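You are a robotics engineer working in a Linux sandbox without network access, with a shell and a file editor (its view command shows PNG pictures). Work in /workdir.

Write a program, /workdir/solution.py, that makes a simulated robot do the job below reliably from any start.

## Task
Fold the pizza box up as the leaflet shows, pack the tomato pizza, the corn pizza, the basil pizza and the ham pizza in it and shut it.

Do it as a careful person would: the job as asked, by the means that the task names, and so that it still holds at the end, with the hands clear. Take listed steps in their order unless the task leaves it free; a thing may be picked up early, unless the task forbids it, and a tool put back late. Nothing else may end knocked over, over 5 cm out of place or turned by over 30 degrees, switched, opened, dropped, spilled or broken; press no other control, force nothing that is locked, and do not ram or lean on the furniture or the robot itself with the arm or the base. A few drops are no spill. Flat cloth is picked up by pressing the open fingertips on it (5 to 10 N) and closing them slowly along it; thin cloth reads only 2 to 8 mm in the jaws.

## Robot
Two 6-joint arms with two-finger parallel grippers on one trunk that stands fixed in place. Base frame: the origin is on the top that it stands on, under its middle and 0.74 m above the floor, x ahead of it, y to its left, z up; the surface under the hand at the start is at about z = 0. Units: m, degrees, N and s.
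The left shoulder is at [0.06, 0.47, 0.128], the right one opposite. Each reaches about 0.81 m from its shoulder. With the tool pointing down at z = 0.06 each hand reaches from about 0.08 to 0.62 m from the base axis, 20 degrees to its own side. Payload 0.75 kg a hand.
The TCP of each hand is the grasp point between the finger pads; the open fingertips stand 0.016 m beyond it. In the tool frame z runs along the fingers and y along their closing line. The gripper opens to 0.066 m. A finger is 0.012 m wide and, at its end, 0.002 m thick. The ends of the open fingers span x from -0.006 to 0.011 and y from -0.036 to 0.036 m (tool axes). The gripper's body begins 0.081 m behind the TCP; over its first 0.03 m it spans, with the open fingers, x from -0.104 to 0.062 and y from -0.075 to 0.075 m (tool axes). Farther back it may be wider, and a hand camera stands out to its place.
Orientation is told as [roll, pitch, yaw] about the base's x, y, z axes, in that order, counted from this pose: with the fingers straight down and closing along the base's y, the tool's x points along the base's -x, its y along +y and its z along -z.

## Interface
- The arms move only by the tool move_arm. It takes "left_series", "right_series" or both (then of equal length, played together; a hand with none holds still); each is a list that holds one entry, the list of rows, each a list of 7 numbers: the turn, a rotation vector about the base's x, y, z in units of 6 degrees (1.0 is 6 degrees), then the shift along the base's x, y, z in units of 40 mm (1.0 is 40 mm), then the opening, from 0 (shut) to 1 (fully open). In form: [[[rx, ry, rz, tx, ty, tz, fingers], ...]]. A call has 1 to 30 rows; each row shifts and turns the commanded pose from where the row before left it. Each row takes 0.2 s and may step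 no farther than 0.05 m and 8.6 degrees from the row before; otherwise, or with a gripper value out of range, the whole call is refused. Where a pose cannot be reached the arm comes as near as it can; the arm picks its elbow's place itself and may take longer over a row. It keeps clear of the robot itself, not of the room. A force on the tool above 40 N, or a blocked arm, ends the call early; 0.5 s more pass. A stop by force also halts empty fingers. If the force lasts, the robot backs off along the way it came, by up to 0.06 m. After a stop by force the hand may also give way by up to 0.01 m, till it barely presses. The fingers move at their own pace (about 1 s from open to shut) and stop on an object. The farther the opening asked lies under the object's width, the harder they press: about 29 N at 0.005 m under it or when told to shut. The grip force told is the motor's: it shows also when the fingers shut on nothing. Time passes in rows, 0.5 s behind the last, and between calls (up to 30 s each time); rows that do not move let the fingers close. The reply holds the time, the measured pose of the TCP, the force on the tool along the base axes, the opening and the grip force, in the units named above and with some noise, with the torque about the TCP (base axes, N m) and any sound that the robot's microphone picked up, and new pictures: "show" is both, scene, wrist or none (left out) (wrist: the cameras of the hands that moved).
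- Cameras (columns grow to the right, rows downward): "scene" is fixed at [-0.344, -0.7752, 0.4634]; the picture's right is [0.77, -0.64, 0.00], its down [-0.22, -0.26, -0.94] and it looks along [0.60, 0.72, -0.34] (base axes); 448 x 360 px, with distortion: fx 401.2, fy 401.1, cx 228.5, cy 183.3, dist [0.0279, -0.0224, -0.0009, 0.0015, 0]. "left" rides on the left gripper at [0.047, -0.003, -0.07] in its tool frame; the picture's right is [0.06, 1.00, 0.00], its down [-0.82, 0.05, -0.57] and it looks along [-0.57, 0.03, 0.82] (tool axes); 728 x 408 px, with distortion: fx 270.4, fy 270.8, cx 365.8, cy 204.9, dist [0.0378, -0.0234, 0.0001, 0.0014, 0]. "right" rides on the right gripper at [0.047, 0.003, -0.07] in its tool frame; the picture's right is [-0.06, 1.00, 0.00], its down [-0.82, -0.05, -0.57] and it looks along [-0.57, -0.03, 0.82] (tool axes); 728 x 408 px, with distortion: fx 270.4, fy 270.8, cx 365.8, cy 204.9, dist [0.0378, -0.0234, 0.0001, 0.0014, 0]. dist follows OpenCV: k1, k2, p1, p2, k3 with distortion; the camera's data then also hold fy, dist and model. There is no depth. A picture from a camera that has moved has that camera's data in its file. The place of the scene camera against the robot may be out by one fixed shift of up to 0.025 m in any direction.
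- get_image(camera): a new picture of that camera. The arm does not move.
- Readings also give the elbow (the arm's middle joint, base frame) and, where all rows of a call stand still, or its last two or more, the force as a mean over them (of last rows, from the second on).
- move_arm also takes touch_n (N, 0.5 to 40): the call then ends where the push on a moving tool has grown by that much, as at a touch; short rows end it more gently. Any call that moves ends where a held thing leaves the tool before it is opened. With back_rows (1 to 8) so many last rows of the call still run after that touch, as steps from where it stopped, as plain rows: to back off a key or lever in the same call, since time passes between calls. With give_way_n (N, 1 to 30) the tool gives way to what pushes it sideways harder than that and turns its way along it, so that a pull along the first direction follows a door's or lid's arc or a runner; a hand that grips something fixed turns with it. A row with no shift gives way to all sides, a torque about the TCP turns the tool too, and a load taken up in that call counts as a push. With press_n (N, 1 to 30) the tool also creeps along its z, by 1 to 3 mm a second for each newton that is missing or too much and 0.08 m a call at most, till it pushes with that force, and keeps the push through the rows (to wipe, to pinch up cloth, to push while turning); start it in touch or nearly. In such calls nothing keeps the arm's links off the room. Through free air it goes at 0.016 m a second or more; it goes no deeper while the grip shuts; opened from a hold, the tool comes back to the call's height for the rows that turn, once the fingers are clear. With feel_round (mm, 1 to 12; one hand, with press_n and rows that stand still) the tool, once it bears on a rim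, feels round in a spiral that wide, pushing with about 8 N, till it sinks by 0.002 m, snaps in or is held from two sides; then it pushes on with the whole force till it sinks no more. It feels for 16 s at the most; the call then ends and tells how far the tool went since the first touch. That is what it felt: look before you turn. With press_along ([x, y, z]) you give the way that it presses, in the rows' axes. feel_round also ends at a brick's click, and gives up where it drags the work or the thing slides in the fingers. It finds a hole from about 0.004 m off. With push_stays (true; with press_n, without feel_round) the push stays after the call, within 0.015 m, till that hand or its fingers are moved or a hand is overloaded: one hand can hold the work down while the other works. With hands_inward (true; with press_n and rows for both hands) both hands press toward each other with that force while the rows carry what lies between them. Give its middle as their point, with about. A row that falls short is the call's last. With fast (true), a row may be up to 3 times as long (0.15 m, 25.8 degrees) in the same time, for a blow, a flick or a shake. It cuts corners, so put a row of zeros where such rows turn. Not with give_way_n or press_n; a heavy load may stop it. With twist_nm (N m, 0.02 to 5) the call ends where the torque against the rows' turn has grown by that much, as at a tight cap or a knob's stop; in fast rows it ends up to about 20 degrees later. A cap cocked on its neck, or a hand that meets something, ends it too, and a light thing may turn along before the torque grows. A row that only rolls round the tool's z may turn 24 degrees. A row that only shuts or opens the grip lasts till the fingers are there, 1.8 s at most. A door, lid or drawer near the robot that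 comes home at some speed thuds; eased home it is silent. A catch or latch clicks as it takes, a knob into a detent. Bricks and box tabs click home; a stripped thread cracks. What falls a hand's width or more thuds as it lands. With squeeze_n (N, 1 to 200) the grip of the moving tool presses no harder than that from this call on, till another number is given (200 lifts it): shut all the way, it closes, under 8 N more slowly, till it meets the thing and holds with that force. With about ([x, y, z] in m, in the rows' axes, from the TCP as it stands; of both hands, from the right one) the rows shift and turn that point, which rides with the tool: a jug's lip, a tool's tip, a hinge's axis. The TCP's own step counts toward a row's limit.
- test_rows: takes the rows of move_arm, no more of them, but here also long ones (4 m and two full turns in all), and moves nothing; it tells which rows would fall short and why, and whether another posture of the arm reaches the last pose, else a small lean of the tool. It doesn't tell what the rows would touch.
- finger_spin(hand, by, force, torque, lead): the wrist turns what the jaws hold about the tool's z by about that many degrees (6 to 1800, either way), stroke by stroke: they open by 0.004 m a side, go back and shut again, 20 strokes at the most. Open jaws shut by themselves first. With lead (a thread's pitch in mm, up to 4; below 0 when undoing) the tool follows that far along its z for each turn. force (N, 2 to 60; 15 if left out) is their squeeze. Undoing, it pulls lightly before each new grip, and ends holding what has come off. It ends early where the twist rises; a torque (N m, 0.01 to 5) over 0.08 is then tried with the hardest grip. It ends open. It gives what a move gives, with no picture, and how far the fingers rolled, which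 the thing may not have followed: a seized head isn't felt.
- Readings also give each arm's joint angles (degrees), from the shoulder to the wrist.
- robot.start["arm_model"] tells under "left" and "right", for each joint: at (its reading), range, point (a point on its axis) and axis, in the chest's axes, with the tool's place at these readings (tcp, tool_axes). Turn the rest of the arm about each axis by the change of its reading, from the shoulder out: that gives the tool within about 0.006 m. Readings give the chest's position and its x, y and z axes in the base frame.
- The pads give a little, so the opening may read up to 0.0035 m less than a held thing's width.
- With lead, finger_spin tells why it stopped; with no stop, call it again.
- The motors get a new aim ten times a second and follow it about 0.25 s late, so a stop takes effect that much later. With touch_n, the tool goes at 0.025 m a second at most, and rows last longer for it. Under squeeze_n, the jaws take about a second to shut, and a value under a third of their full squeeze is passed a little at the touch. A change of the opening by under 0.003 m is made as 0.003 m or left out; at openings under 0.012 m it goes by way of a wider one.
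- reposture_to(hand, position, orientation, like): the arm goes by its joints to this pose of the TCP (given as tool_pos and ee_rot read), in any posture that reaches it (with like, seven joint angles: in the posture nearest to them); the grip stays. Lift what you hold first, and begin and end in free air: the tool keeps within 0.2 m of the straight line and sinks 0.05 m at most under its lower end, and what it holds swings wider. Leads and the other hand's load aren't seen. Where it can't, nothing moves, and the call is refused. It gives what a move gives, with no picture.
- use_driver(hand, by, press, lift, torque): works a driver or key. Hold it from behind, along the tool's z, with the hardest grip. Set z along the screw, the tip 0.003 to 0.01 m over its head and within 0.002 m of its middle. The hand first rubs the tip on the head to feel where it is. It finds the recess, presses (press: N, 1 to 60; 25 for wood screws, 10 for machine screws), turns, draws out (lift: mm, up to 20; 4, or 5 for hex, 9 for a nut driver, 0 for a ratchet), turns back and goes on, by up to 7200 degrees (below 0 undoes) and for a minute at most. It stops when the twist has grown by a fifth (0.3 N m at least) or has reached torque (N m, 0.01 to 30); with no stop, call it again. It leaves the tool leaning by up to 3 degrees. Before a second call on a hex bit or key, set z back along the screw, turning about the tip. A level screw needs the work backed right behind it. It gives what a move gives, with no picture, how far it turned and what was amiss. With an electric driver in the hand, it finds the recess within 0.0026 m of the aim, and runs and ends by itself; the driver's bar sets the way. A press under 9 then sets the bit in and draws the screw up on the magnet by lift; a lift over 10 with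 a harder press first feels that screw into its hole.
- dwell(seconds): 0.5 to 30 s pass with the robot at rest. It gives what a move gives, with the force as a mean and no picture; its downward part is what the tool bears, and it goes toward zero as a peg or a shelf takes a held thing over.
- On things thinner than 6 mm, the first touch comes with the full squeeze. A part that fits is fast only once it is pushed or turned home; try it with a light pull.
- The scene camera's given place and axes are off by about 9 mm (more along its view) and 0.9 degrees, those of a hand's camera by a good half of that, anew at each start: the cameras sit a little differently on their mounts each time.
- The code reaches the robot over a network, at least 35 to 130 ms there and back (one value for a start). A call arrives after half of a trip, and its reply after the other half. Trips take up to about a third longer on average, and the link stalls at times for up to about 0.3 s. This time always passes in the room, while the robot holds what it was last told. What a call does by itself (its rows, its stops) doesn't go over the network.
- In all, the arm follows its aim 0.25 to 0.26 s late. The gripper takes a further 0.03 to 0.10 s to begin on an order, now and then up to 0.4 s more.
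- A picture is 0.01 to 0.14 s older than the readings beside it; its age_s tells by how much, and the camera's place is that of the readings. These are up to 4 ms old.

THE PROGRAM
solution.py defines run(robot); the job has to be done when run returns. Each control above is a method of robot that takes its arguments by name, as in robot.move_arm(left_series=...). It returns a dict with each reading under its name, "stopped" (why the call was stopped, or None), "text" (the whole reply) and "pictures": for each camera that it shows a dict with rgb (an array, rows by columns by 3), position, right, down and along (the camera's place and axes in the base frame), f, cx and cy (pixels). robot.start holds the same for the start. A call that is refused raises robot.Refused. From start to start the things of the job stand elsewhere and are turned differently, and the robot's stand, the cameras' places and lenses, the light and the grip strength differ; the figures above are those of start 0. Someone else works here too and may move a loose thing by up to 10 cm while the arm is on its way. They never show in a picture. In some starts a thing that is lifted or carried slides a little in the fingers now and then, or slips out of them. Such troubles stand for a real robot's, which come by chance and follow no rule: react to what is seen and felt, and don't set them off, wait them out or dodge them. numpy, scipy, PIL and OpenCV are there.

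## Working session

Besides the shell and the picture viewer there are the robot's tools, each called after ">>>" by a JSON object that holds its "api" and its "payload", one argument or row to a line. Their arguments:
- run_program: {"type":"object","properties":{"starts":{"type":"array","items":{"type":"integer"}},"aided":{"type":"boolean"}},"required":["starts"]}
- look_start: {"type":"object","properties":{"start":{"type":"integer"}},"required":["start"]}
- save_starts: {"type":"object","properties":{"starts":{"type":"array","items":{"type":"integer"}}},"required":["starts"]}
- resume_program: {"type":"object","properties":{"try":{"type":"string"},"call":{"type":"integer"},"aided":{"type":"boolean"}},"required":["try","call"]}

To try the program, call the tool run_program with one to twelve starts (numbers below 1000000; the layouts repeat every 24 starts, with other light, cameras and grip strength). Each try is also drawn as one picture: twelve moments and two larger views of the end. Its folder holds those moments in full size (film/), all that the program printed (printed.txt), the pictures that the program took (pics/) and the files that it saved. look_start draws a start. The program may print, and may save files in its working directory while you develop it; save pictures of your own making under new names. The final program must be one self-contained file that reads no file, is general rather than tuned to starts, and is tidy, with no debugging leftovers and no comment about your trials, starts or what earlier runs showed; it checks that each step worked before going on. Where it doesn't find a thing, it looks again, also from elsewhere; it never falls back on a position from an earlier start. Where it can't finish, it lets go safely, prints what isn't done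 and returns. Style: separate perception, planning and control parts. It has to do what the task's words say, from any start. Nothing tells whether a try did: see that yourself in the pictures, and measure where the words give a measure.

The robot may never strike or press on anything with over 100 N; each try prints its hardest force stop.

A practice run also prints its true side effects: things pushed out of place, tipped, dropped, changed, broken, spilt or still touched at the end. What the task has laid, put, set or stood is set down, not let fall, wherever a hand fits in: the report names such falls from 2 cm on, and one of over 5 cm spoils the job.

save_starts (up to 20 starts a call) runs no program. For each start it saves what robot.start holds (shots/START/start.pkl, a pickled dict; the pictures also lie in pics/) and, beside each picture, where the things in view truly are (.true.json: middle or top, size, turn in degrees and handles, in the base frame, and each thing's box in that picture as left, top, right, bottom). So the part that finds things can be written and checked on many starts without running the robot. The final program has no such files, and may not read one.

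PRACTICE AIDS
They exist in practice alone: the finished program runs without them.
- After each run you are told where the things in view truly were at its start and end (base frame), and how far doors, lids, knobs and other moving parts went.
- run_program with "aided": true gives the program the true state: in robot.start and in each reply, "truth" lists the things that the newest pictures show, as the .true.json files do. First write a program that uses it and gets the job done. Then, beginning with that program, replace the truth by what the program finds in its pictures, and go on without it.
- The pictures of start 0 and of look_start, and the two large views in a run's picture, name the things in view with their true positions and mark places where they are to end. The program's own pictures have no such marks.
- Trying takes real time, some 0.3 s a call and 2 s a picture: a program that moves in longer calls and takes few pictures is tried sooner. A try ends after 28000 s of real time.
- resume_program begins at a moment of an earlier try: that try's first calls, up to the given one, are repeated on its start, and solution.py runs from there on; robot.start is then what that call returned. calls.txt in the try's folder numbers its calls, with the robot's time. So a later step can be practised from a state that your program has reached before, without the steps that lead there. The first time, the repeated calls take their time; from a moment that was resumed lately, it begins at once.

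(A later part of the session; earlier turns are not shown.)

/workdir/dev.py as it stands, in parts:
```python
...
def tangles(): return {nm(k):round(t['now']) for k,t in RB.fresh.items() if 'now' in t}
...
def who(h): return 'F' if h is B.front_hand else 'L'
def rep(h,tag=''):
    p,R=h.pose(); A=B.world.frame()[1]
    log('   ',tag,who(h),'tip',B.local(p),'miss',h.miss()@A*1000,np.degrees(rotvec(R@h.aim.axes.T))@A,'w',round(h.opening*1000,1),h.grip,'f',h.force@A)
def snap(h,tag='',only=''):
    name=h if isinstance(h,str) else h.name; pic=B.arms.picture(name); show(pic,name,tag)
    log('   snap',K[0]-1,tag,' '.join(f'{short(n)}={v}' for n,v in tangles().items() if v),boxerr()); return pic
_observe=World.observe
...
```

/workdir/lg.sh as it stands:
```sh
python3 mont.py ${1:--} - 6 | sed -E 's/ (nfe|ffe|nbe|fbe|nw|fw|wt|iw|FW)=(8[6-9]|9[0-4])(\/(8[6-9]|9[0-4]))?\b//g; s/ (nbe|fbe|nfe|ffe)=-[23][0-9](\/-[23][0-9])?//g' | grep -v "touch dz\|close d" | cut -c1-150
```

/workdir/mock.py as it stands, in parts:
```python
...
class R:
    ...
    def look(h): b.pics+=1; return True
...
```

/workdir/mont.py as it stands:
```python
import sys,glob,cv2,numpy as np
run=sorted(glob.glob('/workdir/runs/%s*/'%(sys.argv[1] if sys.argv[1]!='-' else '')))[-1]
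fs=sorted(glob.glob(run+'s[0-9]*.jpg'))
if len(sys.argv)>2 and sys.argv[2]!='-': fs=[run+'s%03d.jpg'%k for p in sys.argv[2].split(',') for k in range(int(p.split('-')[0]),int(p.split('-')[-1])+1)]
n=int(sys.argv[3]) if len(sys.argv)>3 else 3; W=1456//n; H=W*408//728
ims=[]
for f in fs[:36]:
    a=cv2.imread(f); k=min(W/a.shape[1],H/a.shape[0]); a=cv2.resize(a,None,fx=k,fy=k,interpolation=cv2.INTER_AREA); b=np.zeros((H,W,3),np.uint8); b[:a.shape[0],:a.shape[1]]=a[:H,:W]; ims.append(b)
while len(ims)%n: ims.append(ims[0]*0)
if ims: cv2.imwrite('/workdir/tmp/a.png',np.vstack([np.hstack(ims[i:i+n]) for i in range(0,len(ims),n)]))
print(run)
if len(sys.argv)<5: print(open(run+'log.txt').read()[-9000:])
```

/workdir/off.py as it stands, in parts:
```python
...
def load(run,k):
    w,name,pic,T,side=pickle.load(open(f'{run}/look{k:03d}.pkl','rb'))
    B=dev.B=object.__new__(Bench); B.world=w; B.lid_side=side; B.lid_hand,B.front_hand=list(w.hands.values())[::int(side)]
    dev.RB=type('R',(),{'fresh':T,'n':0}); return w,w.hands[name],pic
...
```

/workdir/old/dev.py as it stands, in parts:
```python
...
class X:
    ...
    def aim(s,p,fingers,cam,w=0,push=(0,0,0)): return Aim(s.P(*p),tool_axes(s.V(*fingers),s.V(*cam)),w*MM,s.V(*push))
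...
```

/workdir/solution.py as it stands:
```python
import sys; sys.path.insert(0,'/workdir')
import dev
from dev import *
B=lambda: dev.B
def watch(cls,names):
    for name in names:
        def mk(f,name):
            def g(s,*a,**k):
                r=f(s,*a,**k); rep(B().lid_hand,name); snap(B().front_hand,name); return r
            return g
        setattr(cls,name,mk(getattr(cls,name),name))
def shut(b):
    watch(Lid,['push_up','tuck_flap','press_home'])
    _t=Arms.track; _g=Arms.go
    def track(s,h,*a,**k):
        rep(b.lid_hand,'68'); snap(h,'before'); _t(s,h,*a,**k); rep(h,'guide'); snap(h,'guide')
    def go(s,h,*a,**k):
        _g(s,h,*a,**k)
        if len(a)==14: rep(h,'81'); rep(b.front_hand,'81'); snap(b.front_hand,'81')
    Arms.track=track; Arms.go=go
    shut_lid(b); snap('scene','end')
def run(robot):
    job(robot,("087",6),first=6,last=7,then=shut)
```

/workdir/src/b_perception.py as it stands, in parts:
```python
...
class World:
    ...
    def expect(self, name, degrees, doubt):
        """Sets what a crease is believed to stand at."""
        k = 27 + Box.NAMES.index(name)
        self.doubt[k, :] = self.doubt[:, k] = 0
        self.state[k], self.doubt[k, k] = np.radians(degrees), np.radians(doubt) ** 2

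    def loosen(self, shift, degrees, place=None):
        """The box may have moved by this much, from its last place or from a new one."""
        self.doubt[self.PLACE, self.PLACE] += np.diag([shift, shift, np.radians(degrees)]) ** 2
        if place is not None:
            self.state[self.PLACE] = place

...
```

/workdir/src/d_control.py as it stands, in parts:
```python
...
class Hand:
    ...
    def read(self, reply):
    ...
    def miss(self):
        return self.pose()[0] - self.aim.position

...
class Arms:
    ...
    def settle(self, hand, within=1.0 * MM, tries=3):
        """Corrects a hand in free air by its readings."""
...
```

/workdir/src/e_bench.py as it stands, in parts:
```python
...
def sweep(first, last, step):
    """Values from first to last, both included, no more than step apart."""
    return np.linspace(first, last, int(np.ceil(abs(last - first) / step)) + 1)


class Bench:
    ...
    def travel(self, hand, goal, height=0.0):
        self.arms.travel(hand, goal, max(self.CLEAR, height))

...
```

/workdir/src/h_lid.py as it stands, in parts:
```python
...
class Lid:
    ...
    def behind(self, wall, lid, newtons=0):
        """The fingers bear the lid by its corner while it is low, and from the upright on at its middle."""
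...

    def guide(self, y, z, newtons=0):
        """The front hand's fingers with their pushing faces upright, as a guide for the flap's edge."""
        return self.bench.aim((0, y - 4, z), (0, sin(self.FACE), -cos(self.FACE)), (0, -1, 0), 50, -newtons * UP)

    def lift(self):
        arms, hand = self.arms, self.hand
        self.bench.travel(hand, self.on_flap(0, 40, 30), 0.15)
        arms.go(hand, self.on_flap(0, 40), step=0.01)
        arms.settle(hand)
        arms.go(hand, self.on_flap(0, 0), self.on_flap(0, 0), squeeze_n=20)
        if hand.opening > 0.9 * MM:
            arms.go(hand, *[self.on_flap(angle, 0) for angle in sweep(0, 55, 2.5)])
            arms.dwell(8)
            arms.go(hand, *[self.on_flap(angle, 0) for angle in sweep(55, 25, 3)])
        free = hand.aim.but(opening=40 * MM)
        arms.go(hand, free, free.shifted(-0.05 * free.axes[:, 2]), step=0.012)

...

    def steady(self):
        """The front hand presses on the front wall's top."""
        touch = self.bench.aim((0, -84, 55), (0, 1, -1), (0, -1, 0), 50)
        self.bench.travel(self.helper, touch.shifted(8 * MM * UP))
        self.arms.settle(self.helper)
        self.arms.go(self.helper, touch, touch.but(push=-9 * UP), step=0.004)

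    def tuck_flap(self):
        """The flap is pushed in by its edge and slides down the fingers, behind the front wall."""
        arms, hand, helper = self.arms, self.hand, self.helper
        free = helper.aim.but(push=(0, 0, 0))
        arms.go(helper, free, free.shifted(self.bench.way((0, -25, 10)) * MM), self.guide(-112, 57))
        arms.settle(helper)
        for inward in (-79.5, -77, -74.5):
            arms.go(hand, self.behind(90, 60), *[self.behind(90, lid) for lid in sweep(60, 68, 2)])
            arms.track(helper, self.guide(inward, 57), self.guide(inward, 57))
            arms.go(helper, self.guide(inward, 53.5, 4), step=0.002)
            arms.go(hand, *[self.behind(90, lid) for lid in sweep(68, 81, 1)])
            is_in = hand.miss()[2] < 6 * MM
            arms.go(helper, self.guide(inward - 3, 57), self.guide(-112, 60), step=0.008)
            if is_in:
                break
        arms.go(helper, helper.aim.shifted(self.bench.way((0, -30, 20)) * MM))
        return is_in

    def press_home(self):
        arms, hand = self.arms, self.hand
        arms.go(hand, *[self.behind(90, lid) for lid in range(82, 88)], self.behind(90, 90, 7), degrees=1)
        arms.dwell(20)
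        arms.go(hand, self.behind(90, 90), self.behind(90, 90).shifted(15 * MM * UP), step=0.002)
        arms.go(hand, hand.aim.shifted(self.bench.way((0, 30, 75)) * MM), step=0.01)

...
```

```bash
cd /workdir && sh lg.sh | cut -c1-170
```

```text
/workdir/runs/092_start0/
-1 wt=85/88 iw=95/91 BW=16 lf=86/82 fbe=83 fwg=89 
 look 10 c748 L  [187  -2] 5 err [-6  2  0] -1 wt=85/88 iw=95/91 BW=42 lid=8 lf=86/82 fbe=83/85 
== checkpoint 7 call 749
 look 11 c751 L  [187  -2] 5 err [-6  2  0] -1 wt=85/88 iw=95/91 lid=8 lf=86/82 nwg=93 fbe=83/85 
 look 12 c753 F  [187  -1] 5 err [-6  1  0] -1 wt=85/88 iw=95/91 lid=8 lf=87/82 nwg=93 fwg=89 
    push_up L tip [  1.   25.  101.2] miss [ 1.   2.2 -0.3] [0.1 0.  0.4] w 49.8 0.0 f [-0.4  3.9  0.7]
   snap 13 push_up lid=56 lf=82 nwg=93 fwg=89 BW=90 err [-6  2  0] -1
    68 L tip [ 0.5 14.5 85.8] miss [0.5 1.2 1.1] [-0.2 -0.2  0.4] w 49.8 0.1 f [-0.5  3.   2.2]
   snap 14 before lid=68 lf=82 nwg=93 fwg=89 BW=90 err [-7 -2  0] -1
    guide F tip [  0.  -83.2  56.9] miss [ 0.   0.3 -0.1] [-0.   0.1  0.1] w 51.7 0.1 f [-1.3 -3.6 -1.4]
   snap 15 guide lid=68 lf=107 nwg=93 fwg=89 BW=90 err [-7 -3  0] -1
    81 L tip [ 0.8  6.1 82.9] miss [ 0.8 -1.7 16.6] [-2.1 -0.6 -0.1] w 49.8 0.2 f [-1.5 13.5 18.7]
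    81 F tip [  0.1 -86.3  52. ] miss [ 0.1 -2.8 -1.5] [-0.4  0.2  0. ] w 51.7 0.3 f [-0.8 -6.8  3.1]
   snap 16 81 lf=109 lid=71 nwg=93 fwg=89 BW=90 err [-7 -6 -1] -1
    68 L tip [ 1.1 15.9 83.8] miss [ 1.1  2.6 -0.9] [-0.1  0.1  0.1] w 49.8 0.0 f [-0.4  2.4 -0.1]
   snap 17 before lid=72 lf=87 nwg=93 fwg=89 BW=88 err [-7 -6  0] -1
    guide F tip [  0.9 -82.   55.7] miss [ 0.9 -1.  -1.3] [-0.2  0.1  0.1] w 51.7 0.1 f [-1.2 -7.3 -1. ]
   snap 18 guide lf=111 lid=73 nwg=93 fwg=89 BW=86 err [-7 -7  0] -1
    81 L tip [ 2.4  7.1 83.2] miss [ 2.4 -0.7 16.9] [-2.4 -0.7 -0.1] w 49.8 0.3 f [-0.7 22.7 19.6]
    81 F tip [  1.  -87.8  50.9] miss [ 1.  -6.8 -2.6] [-1.1  0.2  0.1] w 51.7 0.0 f [ -0.8 -13.9  -1.1]
   snap 19 81 lid=72 lf=108 nwg=93 fwg=89 BW=89 err [-6 -8 -1] -1
    68 L tip [ 0.6 14.7 85.4] miss [0.6 1.4 0.6] [-0.1  0.2  0.1] w 49.8 0.2 f [-0.   2.3  1.8]
   snap 20 before lid=72 lf=87 nwg=93 fwg=89 BW=86 err [ -7 -10   0] -1
    guide F tip [  0.7 -81.5  55. ] miss [ 0.7 -3.  -2. ] [-0.3  0.3  0. ] w 51.7 0.0 f [-1.7 -7.4 -0.1]
   snap 21 guide lid=73 lf=111 nwg=93 fwg=89 BW=85 err [-7 -8  0] -1
    81 L tip [ 2.1  6.8 85.1] miss [ 2.1 -0.9 18.8] [-2.4 -0.7 -0.1] w 49.8 0.1 f [-0.8 24.4 21. ]
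    81 F tip [  1.1 -84.8  48.7] miss [ 1.1 -6.3 -4.8] [-1.4  0.1 -0. ] w 51.7 0.1 f [ -1.7 -15.3   3.3]
   snap 22 81 lid=72 lf=110 nwg=93 fwg=89 BW=88 err [-6 -6 -1] -1
    tuck_flap L tip [ 1.   8.  69.4] miss [1.  0.2 3.1] [-0.5 -0.5 -0. ] w 49.8 0.0 f [1.1 0.3 1.6]
   snap 23 tuck_flap lid=85 lf=91 nwg=93 BW=87 fwg=89 err [-6 -7  0] -1
 look 24 c805 L  [189  -9] 5 err [-7  2  0] -1 wt=85/88 lid=50 lf=87 nwg=93 fbe=83/86 fwg=89 
 look 25 c807 L  [189 -10] 5 err [-8  2  0] -1 wt=85/88 lid=50 lf=87 nwg=93 fbe=83/86 fwg=89 
 look 26 c809 F  [188  -8] 5 err [-7  1  0] -1 wt=85/88 lid=50 lf=87 nwg=93 fbe=83/86 fwg=89 
    push_up L tip [ -0.7  25.  101.3] miss [-0.7  2.2 -0.2] [ 0.   0.  -0.2] w 51.7 0.1 f [-1.   2.3  1.3]
   snap 27 push_up lid=65 lf=87 nwg=92 fwg=88 BW=83 err [-6  2  0] -1
    68 L tip [-0.7 14.7 87. ] miss [-0.7  1.4  2.3] [-0.1 -0.2 -0.1] w 51.7 0.1 f [-0.2  2.1  2.4]
   snap 28 before lid=74 lf=87 nwg=92 fwg=88 BW=86 err [-6  1  0] -1
    guide F tip [ -0.1 -84.6  56.2] miss [-0.1 -1.1 -0.8] [-0.3  0.  -0.1] w 51.7 0.0 f [-0.5 -3.3 -0.6]
   snap 29 guide lid=74 lf=97 nwg=92 fwg=88 BW=86 err [-6  1  0] -1
    81 L tip [-0.6  6.8 74.5] miss [-0.6 -1.   8.2] [-1.3 -0.4 -0.1] w 51.7 0.3 f [0.4 4.1 7.4]
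    81 F tip [ -0.2 -82.8  53.8] miss [-0.2  0.7  0.3] [-0.   0.1  0.1] w 51.7 0.0 f [ 0.5 -1.5  2.5]
   snap 30 81 lf=103 lid=82 nwg=92 fwg=88 BW=87 err [-6  1  0] -1
    68 L tip [ 0.7 15.9 84.7] miss [ 0.7  2.7 -0. ] [-0.1 -0.2  0.3] w 51.7 0.3 f [-0.1  1.7  1.2]
   snap 31 before lid=74 lf=87 nwg=92 fwg=88 BW=87 err [-7  3  0] -1
    guide F tip [  0.1 -79.9  56.8] miss [ 0.1  1.1 -0.2] [-0.1  0.1 -0.4] w 51.7 0.1 f [-0.6 -3.6 -0.8]
   snap 32 guide lf=102 lid=74 nwg=92 fwg=88 BW=87 err [-7  3  0] -1
    81 L tip [-0.3  6.8 73.4] miss [-0.3 -1.   7.1] [-1.1 -0.4  0. ] w 51.7 0.1 f [1.3 6.7 7.8]
    81 F tip [ -1.1 -81.6  53.6] miss [-1.1 -0.6  0.1] [-0.1  0.   0.2] w 51.7 0.1 f [-0.3 -3.4  2.7]
   snap 33 81 lf=103 lid=82 nwg=92 fwg=88 BW=87 err [-7  2  0] -1
    68 L tip [ 0.9 15.6 85.5] miss [0.9 2.3 0.8] [ 0.1 -0.2  0.3] w 51.7 0.1 f [-0.1  3.1  1.2]
   snap 34 before lid=74 lf=87 nwg=92 fwg=88 BW=86 err [-6  2 -1] -1
    guide F tip [  0.  -78.5  56.2] miss [ 0.  -0.  -0.8] [-0.3 -0.1  0.1] w 51.7 0.2 f [-1.  -2.8 -0.2]
   snap 35 guide lf=104 lid=74 nwg=92 fwg=88 BW=86 err [-6  2  0] -1
    81 L tip [ 0.8  6.5 79.4] miss [ 0.8 -1.3 13.1] [-1.6 -0.5  0. ] w 51.7 0.1 f [-0.6 13.5 14.2]
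    81 F tip [ -1.4 -81.   51.9] miss [-1.4 -2.5 -1.6] [-0.6  0.   0.5] w 51.7 0.1 f [-1.2 -5.6  2.6]
   snap 36 81 lf=106 lid=80 nwg=92 fwg=88 BW=86 err [-8  0  0] 0
    tuck_flap L tip [ 0.1  6.3 71.4] miss [ 0.1 -1.5  5.2] [-0.9 -0.4  0.1] w 51.7 0.1 f [ 1.  -0.6  1.2]
   snap 37 tuck_flap lid=84 lf=91 nwg=92 fwg=88 BW=87 err [-8 -1  0] 0
 look 38 c860 L  [187  -9] 5 err [-7  2  0] -0 wt=85/88 lid=53 lf=87 nwg=93 fbe=83/87 fwg=89 
 look 39 c862 L  [187  -9] 5 err [-7  2  0] -0 wt=85/88 lid=52 lf=87 nwg=93 fbe=83/87 fwg=89 
 look 40 c864 F  [187  -7] 5 err [-7  1  0] -0 wt=85/88 lid=52 lf=87 nwg=93 fwg=89 
    push_up L tip [  0.1  25.5 101.2] miss [ 0.1  2.7 -0.3] [-0.1 -0.3 -0.1] w 49.8 0.0 f [-0.2  2.3  1.2]
   snap 41 push_up lid=64 lf=87 nwg=91 fwg=88 BW=83 err [-6  0  0] -1
    68 L tip [-0.4 15.3 85.7] miss [-0.4  2.   1. ] [-0.2 -0.4 -0.1] w 49.8 0.0 f [-1.1  1.8  1.4]
   snap 42 before lid=75 lf=87 nwg=91 fwg=88 BW=85 err [-6 -1  0] -0
    guide F tip [ -0.1 -83.3  56.8] miss [-0.1  0.2 -0.2] [-0.1  0.1 -0.2] w 50.2 0.2 f [-0.5 -2.8 -0.3]
   snap 43 guide lid=74 lf=101 nwg=91 fwg=88 BW=86 err [-6 -1  0] -0
    81 L tip [-0.1  6.8 74.3] miss [-0.1 -0.9  8. ] [-1.  -0.6  0.1] w 49.8 0.4 f [0.1 2.3 5.9]
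    81 F tip [ -0.8 -83.7  53.8] miss [-0.8 -0.2  0.3] [ 0.2 -0.1  0.1] w 50.2 0.7 f [-1.2 -2.1  3.3]
   snap 44 81 lf=104 lid=82 nwg=91 fwg=88 BW=86 err [-7 -1  0] -0
    68 L tip [ 1.8 15.4 85. ] miss [1.8 2.2 0.3] [ 0.1 -0.   0.2] w 49.8 0.2 f [0.2 2.7 1.8]
   snap 45 before lid=74 lf=87 nwg=91 fwg=88 BW=86 err [-6  0  0] -0
    guide F tip [  0.  -81.5  56.7] miss [ 0.  -0.5 -0.3] [ 0.1  0.  -0.2] w 50.2 0.0 f [-0.7 -2.3 -1.2]
   snap 46 guide lf=103 lid=75 nwg=91 fwg=88 BW=86 err [-6 -1  0] -0
    81 L tip [ 1.   5.8 78.9] miss [ 1.  -2.  12.7] [-1.7 -0.5 -0.1] w 49.8 0.1 f [ 0.1 12.9 15.6]
    81 F tip [ -0.6 -81.6  52.1] miss [-0.6 -0.6 -1.4] [-0.3  0.3  0.2] w 50.2 0.2 f [-0.5 -4.9  2.8]
   snap 47 81 lf=106 lid=80 nwg=91 fwg=88 BW=86 err [-7 -1  0] -0
    68 L tip [ 1.9 13.4 86.2] miss [1.9 0.1 1.4] [-0.3 -0.2 -0. ] w 49.8 0.8 f [-0.4  1.8  0.8]
   snap 48 before lid=74 lf=87 fwg=88 nwg=91 BW=86 err [-8 -4  0] -0
    guide F tip [ -1.  -78.2  56.5] miss [-1.   0.3 -0.5] [-0.1 -0.2 -0.1] w 50.2 0.8 f [ 0.4 -3.8 -0.9]
   snap 49 guide lid=74 lf=112 fwg=88 nwg=91 BW=86 err [-8 -4  0] -0
    81 L tip [ 1.7  5.2 83.8] miss [ 1.7 -2.6 17.6] [-2.2 -0.7 -0.2] w 49.8 0.2 f [-0.3 20.2 18.5]
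    81 F tip [  0.  -83.1  50.8] miss [ 0.  -4.6 -2.7] [-1.1  0.3  0.3] w 50.2 0.2 f [ -1.2 -10.1   3.3]
   snap 50 81 lf=108 lid=75 nwg=91 fwg=88 BW=88 err [-7 -3 -1] -0
    tuck_flap L tip [ 0.7  5.5 70.6] miss [ 0.7 -2.3  4.3] [-0.8 -0.4 -0. ] w 49.8 0.2 f [ 2.3 -0.3  0.9]
   snap 51 tuck_flap lid=85 lf=91 nwg=91 fwg=88 BW=87 err [-8 -4  0] -0
 look 52 c911 L  [186 -11] 6 err [-8  1  0] -1 wt=85/88 lid=53 lf=87 nwg=93/91 fbe=83/87 fwg=89 
!! FAILED Unfinished('the lid does not stay shut') call 911
['job:98', 'shut:21', 'shut_lid:155']
```

```bash
cd /workdir && python3 mont.py - 14-16,28-30 3 q
```

```text
/workdir/runs/092_start0/
```

View /workdir/tmp/a.png

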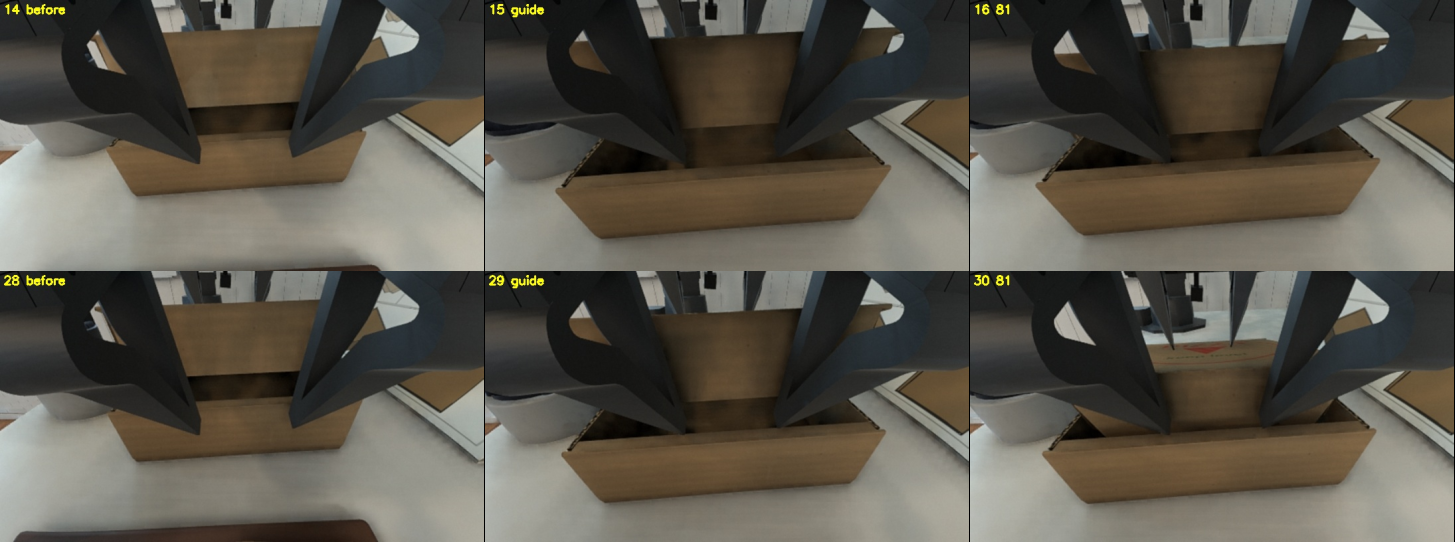

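```bash
cd /workdir && python3 - <<'E'
p='src/h_lid.py'; s=open(p).read()
a=s.index('    def guide('); b=s.index('    def lift(')
s=s[:a]+'''    def guide(self, y, over=0, newtons=0):
        """The front hand's fingers at the front wall's top, as a steep slide for the flap that ends at this y."""
        return self.bench.aim((0, y - 2.7, 54.5 + over), (0, sin(35), -cos(35)), (0, -1, 0), 50, -newtons * UP)

'''+s[b:]
a=s.index('    def steady('); b=s.index('    def press_home(')
s=s[:a]+'''    def steady(self):
        """The front hand presses on the front wall's top."""
        self.bench.travel(self.helper, self.guide(-81, 8))
        self.arms.settle(self.helper)
        self.arms.go(self.helper, self.guide(-81), self.guide(-81, 0, 9), step=0.004)

    def tuck_flap(self):
        """The flap is pushed in by its edge and slides down the fingers, behind the front wall."""
        arms, world, hand, helper = self.arms, self.world, self.hand, self.helper
        arms.go(helper, self.guide(-81), self.guide(-81, 7), self.guide(-81, 7), self.guide(-108, 7))
        for inward in (-79.5, -77.5, -75.5):
            arms.go(hand, self.behind(90, 60), *[self.behind(90, lid) for lid in sweep(60, 68, 2)])
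            down = [self.behind(90, lid) for lid in sweep(68, 81, 1)]
            arms.track(helper, self.guide(-108, 3), self.guide(-82, 3))
            world.loosen(4 * MM, 1)
            for name, angle in (("back wall", 88), ("lid", 70), ("lid flap", 96)):
                world.expect(name, angle, 4)
            self.bench.look(helper)
            arms.track(helper, *[self.guide(inward, 3)] * 4, rows=2)
            arms.go(helper, self.guide(inward, 0, 5), step=0.002)
            arms.go(hand, *down)
            arms.go(helper, self.guide(inward - 1), self.guide(inward - 3, 5), self.guide(-108, 7), step=0.008)
            if hand.miss()[2] < 7.5 * MM:
                break
        arms.go(helper, self.guide(-135, 30))
        return hand.miss()[2] < 7.5 * MM

'''+s[b:]
open(p,'w').write(s)
s=open('solution.py').read()
s=s.replace("rep(b.lid_hand,'68'); snap(h,'before'); _t(s,h,*a,**k); rep(h,'guide'); snap(h,'guide')","_t(s,h,*a,**k); rep(h,'guide')")
open('solution.py','w').write(s)
E
timeout 500 python3 mock.py 0 2>&1 | tail -2
```

```text
F 9 [ 60.  -7.  74.  -5.  23. -60.] [ 78.  25. 131.  40.  95.  78.]
0 calls 358 rows 3399 pics 61
```

>>> {"api": "resume_program", "payload": {
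  "try": "087_start0",
  "call": 650,
  "aided": true
}}

```text
start 0: the program ran to its end; ended at 1830 s after 143 calls; force stops 0; side effects: none; picture: runs/093_start0/film.png
truly, at the start (base frame, m): pizza box middle [0.188, 0.071, 0.002], turned 29.0 degrees; tomato pizza middle [0.112, -0.203, 0.021], turned -85.0 degrees; pizza box inside top [0.187, 0.072, 0.003], turned 29.0 degrees; corn pizza middle [0.115, -0.297, 0.021], turned -2.0 degrees; basil pizza middle [0.219, -0.292, 0.021], turned 94.0 degrees; ham pizza middle [0.215, -0.198, 0.021], turned 179.0 degrees; pizza box right lid wing middle [0.164, 0.322, 0.002], turned to 0.0 degrees (shut 90.0, open 0.0); wooden serving board middle [0.165, -0.247, 0.006], turned -88.0 degrees; pizza box right back ear middle [0.229, 0.227, 0.002], turned to 0.0 degrees (shut 90.0, open 0.0); leaflet middle [0.462, 0.102, 0.133], turned -88.0 degrees
truly, at the end (base frame, m): pizza box middle [0.18, -0.005, 0.002], turned 3.0 degrees; tomato pizza middle [0.112, -0.203, 0.021], turned -85.0 degrees; pizza box inside top [0.18, -0.003, 0.003], turned 3.0 degrees; corn pizza middle [0.115, -0.297, 0.021], turned -2.0 degrees; basil pizza middle [0.219, -0.292, 0.021], turned 94.0 degrees; ham pizza middle [0.215, -0.198, 0.021], turned 179.0 degrees; pizza box wall top middle [0.184, -0.094, 0.052], turned to 88.0 degrees (shut 90.0, open 0.0); pizza box lid middle [0.18, 0.0, 0.048], turned to 92.0 degrees (shut 90.0, open 0.0); pizza box front wall middle [0.185, -0.097, 0.027], turned to 89.4 degrees (shut 90.0, open 0.0); pizza box inner wall middle [0.184, -0.09, 0.027], turned to 91.2 degrees (shut 90.0, open 0.0); pizza box lid flap middle [0.184, -0.086, 0.024], turned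 to 88.2 degrees (shut 90.0, open 0.0); pizza box right front ear middle [0.242, -0.091, 0.027], turned to 89.6 degrees (shut 90.0, open 0.0); pizza box right lid wing middle [0.263, 0.001, 0.029], turned to 87.9 degrees (shut 90.0, open 0.0); pizza box right side middle [0.267, -0.001, 0.027], turned to 89.5 degrees (shut 90.0, open 0.0); pizza box left lid wing middle [0.099, -0.007, 0.029], turned to 93.1 degrees (shut 90.0, open 0.0); pizza box left side middle [0.093, -0.009, 0.027], turned to 89.5 degrees (shut 90.0, open 0.0)
truly, parts that move: pizza box right lid wing turns from 90 (shut) to 0 (open) degrees: 0 at the start, 0 to 145.6 on the way, 87.9 at the end; pizza box right back ear turns from 90 (shut) to 0 (open) degrees: 0 at the start, 0 to 90.1 on the way, 89.7 at the end; pizza box left lid wing turns from 90 (shut) to 0 (open) degrees: 93.5 at the start, 93.1 to 93.5 on the way, 93.1 at the end; pizza box lid flap turns from 90 (shut) to 0 (open) degrees: 37.2 at the start, 37.2 to 146.6 on the way, 88.2 at the end; pizza box lid turns from 90 (shut) to 0 (open) degrees: 0.1 at the start, -0.8 to 92 on the way, 92 at the end; pizza box left back ear turns from 90 (shut) to 0 (open) degrees: 86.7 at the start, 86.5 to 90.1 on the way, 89.7 at the end; pizza box back wall turns from 90 (shut) to 0 (open) degrees: -0.1 at the start, -0.5 to 90.5 on the way, 90.1 at the end; pizza box left side turns from 90 (shut) to 0 (open) degrees: 89.1 at the start, 89.1 to 89.5 on the way, 89.5 at the end
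```

```bash
cd /workdir && sh lg.sh | cut -c1-170 | head -50
```

```text
/workdir/runs/093_start0/
resync {'lid flap': (89, 37), 'far wing': (91, 0), 'far back ear': (90, 84)} [-2.5 -9.2] unseen ['front wall', 'wall top', 'inner wall', 'near front e
## 6 crease the lid's flap and wings
 look 0 c657 L  [192   0] 1 err [-4  2  0] -1 lf=38 nwg=94 fbe=83 fwg=2/0 
 look 1 c672 L  [192   3] 1 err [-4  2  0] -1 lf=86 nwg=93 fbe=83 fwg=2/0 
 look 2 c674 L  [192   3] 1 err [-4  2  0] -1 lf=86 nwg=93 fbe=83 fwg=2/0 
 look 3 c685 L  [191   2] 2 err [-5  3  0] -0 lf=86 nwg=93 fbe=83 fwg=9/12 
 look 4 c700 L  [188   1] 4 err [-5  3  0] -0 lf=86 nwg=93 fbe=83 fwg=21/28 
 look 5 c721 L  [187   0] 4 err [-5  3  0] -0 lf=86 nwg=93 fbe=83 fwg=86 
 look 6 c723 L  [188   1] 4 err [-5  2  0] -0 lf=86 nwg=93 fbe=84 fwg=86 
== checkpoint 6 call 723
## 7 raise the back wall
 look 7 c727 F  [188   2] 4 err [-6  1  0] -0 wt=85/89 iw=95/90 lf=86 nwg=93 ffe=85/90 
 look 8 c731 L  [189   1] 4 err [-6  4  0] -0 wt=85/89 iw=95/90 lf=86 fbe=83 
 look 9 c743 L  [189   1] 4 err [-6  2  0] -0 wt=85/88 iw=95/91 BW=15/17 lf=86/82 nwg=93 fbe=83 
 look 10 c751 L  [189   2] 4 err [-7  1  0] -0 wt=85/88 iw=95/91 BW=42 lid=8 lf=86/82 fbe=83/85 
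== checkpoint 7 call 752
 look 11 c754 L  [189   2] 4 err [-7  1  0] -0 wt=85/88 iw=95/91 lid=8 lf=86/82 nwg=93 fbe=83/85 
 look 12 c756 F  [189   3] 4 err [-7  1  0] -0 wt=85/88 iw=95/91 lid=8 lf=86/82 nwg=93 fwg=86 
    push_up L tip [ 0.4 24.4 99.9] miss [ 0.4  1.6 -1.6] [0.3 0.1 0.1] w 49.8 0.6 f [-0.3  3.2  1. ]
   snap 13 push_up lid=57 lf=82 nwg=93 fwg=87 BW=90 err [-7  1  0] -0
    guide F tip [  0.5 -87.   55.1] miss [ 0.5 -2.3 -2.4] [-0.1  0.3  0. ] w 49.0 0.1 f [-0.6 -4.2 -0.7]
 look 14 c770 F  [187  -2] 4 err [-5  2  0] -1 wt=85/88 iw=95/91 BW=89 lid=70/68 lf=96 nwg=93 fwg=85/87 
    guide F tip [ -0.6 -81.6  58.1] miss [-0.6  0.6  0.6] [-0.  0.  0.] w 49.0 0.0 f [ 0.9  0.6 -0.6]
    81 L tip [ 2.9 10.9 69.5] miss [ 0.5 -1.9  3.2] [-0.5 -0.4 -0.1] w 49.8 0.5 f [0.1 1.  2.3]
    81 F tip [ -0.8 -82.9  54.7] miss [-0.8 -0.7  0.2] [-0.1 -0.1  0. ] w 49.0 0.1 f [-0.5 -2.5  2.6]
   snap 15 81 lf=111 lid=82 nwg=93 BW=90 fwg=88 err [-5  0  0] -1
    tuck_flap L tip [ 3.  10.9 68.5] miss [ 0.5 -1.9  2.2] [-0.4 -0.4 -0. ] w 49.8 0.0 f [ 0.6 -0.9  2.4]
   snap 16 tuck_flap lid=83 lf=94 nwg=93 BW=89 fwg=88 err [-5  0  0] -1
    press_home L tip [  0.2  37.6 139. ] miss [ 0.2  1.1 -4. ] [ 0.3  0.3 -0. ] w 49.8 0.0 f [-0.3  0.1 -2.7]
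   snap 17 press_home lf=88 lid=92 BW=90 nwg=93 err [-7 -2  0] -1
 look 18 c787 L  [187  -6] 4 err [-7  2  0] -1 wt=85/88 iw=95/91 BW=89 lid=90/92 lf=89 fbe=82/90 fwg=85/88 
 look 19 c789 L  [187  -6] 4 err [-7  1  0] -1 wt=85/88 iw=95/91 lid=89/92 lf=89 nwg=93 fwg=86/88 
 look 20 c792 L  [187  -6] 4 err [-7  1  0] -1 wt=85/88 iw=95/91 lid=89/92 lf=89 nwg=93 ffe=85/90 fwg=85/88 
   snap 21 end lid=92 lf=88 fwg=88 nwg=93 err [-7  1  0] -1
```

```bash
cd /workdir && python3 mont.py - 14,15,17-21 3 q
```

```text
/workdir/runs/093_start0/
```

View /workdir/tmp/a.png

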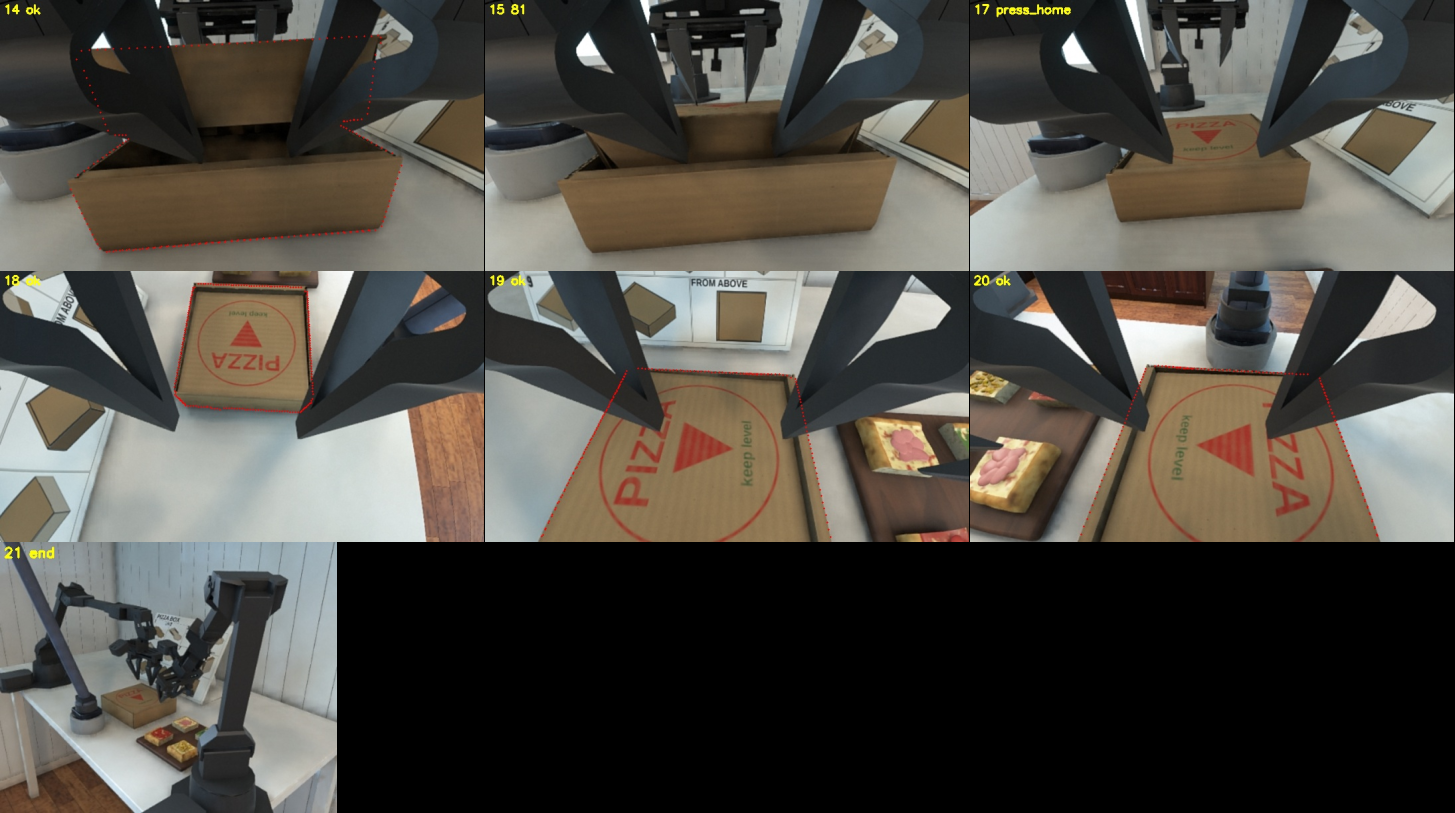

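```bash
cd /workdir && cat off.py; for r in 084 085 086 087; do echo $r; grep -n "^##\| look " runs/${r}_start0/log.txt | awk '/## 2|## 5/{p=1} /## 3|## 6/{p=0} p' | cut -c1-170; done
```

```text
"""replays saved looks offline: python3 off.py RUN 7-12 [true]"""
import sys; sys.path.insert(0,'/workdir')
import dev; from dev import *
def load(run,k):
    w,name,pic,T,side=pickle.load(open(f'{run}/look{k:03d}.pkl','rb'))
    B=dev.B=object.__new__(Bench); B.world=w; B.lid_side=side; B.lid_hand,B.front_hand=list(w.hands.values())[::int(side)]
    dev.RB=type('R',(),{'fresh':T,'n':0}); return w,w.hands[name],pic
if __name__=='__main__':
    run=sorted(glob.glob(f'/workdir/runs/{sys.argv[1]}*'))[-1]; ims=[]
    ks=[k for p in sys.argv[2].split(',') for k in range(int(p.split('-')[0]),int(p.split('-')[-1])+1)]
    for k in ks:
        if not os.path.exists(f'{run}/look{k:03d}.pkl'): continue
        w,h,pic=load(run,k); t=time.time(); r=dev._observe(w,h,pic); t=time.time()-t; T=tangles()
        print(k,r,getattr(World,'counts',''),boxerr(),' '.join(f"{short(n)}={round(w.angle(n))}/{T[n]}" for n in Box.NAMES if n in T and (abs(T[n])>1 or abs(w.angle(n))>1.5)),f'{t:.1f}s')
        im=np.ascontiguousarray(pic['rgb'][...,::-1]).copy()
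        for p in box_edges(w.view(h,pic),w.frame(),w.angles)[2]: cv2.circle(im,tuple(np.round(p).astype(int)),1,(0,0,255),-1)
        ims.append(im[::-1,::-1])
    while len(ims)%2: ims.append(ims[0]*0)
    cv2.imwrite('/workdir/tmp/a.png',np.vstack([np.hstack(ims[i:i+2]) for i in range(0,min(len(ims),8),2)]))
084
085
086
087
17:## 5 fold the back ears
18: look 7 c452 L  [197  87] 0 err [-5 -1  0] -1 wt=85/93 iw=95/86 nw=90 nfe=89 nbe=-33 fw=90 fbe=-35 
19: look 8 c458 L  [193  26] 0 err [-6 -1  0] -1 wt=85/93 iw=95/86 nw=90 nfe=89 nbe=-34 fw=90 fbe=-35 
20: look 9 c460 F  [192  26] 0 err [-5 -1  0] -1 FW=89 wt=85/93 iw=95/86 nw=90 nfe=89 nbe=-33 fw=89 ffe=85/90 fbe=-35 
21: look 10 c464 L  [192  26] 0 err [-5 -1  0] -1 FW=89 wt=85/93 iw=95/86 nw=90 nfe=89 fw=90 ffe=85/90 fbe=-34 
22: look 11 c472 L  [193  27] 0 err [-6 -1  0] -1 FW=89 wt=85/92 iw=95/87 nw=90 nfe=89 nbe=-36/-34 fw=89 ffe=85/90 fbe=90 
23: look 12 c480 L  [193  27] 0 err [-6 -1  0] -1 FW=89 wt=85/92 iw=95/87 nw=89 nfe=89 nbe=90 fw=89 ffe=85/90 fbe=90 
```

```bash
cd /workdir && for r in 081 082 083; do echo $r; grep -n "^##\| look " runs/${r}_start0/log.txt | awk '/## 2|## 5/{p=1} /## 3|## 6/{p=0} p' | cut -c1-130; done; cat > tmp/ears.py <<'E'
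import sys; sys.path.insert(0,'/workdir')
import off; from off import *
for run,ks,end in eval(sys.argv[1]):
    run=sorted(glob.glob(f'/workdir/runs/{run}*'))[-1]
    for k in ks:
        w,h,pic=load(run,k); was=[round(w.angle(f'{s} {end} ear')) for s in SIDES]
        for s in SIDES: w.expect(f'{s} {end} ear',90,35)
        r=dev._observe(w,h,pic); T=tangles()
        print(k,who(h),r,was,[(round(w.angle(f'{s} {end} ear')),T.get(f'{s} {end} ear'),round(np.degrees(np.sqrt(np.diag(w.doubt)[27+Box.NAMES.index(f'{s} {end} ear')])))) for s in SIDES])
E
python3 tmp/ears.py "[('087',[9,10,11,12,13],'back'),('091',[7,8],'back')]"
```

```text
081
082
083
30:## 2 fold the front ears
31: look 12 c177 L  [209 114] -1 err [-4 -2  0] -0 nw=93 nbe=-39/-37 fw=90 ffe=-33 fbe=-35 
32: look 13 c183 L  [194 114] 0 err [-4 -3  0] -0 nw=93 nbe=-39/-37 fw=89 ffe=-33 fbe=-35 
33: look 14 c185 L  [194 113] 0 err [-4 -2  0] -0 nw=93 nfe=-36 nbe=-39/-37 fw=89 fbe=-35 
34: look 15 c191 F  [194 113] 0 err [-3 -3 -1] -0 nw=93 nbe=-39/-37 fw=89 ffe=-33 fbe=-35 
35: look 16 c199 F  [194 112] 0 err [-3 -2 -1] -0 nw=93 nfe=-37 nbe=-39/-37 fw=87 ffe=90 fbe=-35 
36: look 17 c207 F  [195 113] 0 err [-4 -3 -1] -0 nw=88 nfe=90 nbe=-39/-37 fw=87 ffe=90 fbe=-35 
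9 F True [-34, -35] [(170, -34, 34), (182, -34, 1)]
10 L True [-33, -35] [(90, None, 35), (10, -34, 1)]
11 L True [-34, 90] [(90, -34, 35), (90, 89, 35)]
12 L True [90, 90] [(90, 90, 35), (97, 89, 33)]
13 L True [90, 90] [(90, 90, 35), (90, 89, 35)]
7 F True [90, 84] [(84, None, 4), (79, None, 4)]
8 L True [89, 83] [(90, 87, 35), (90, 83, 35)]
```

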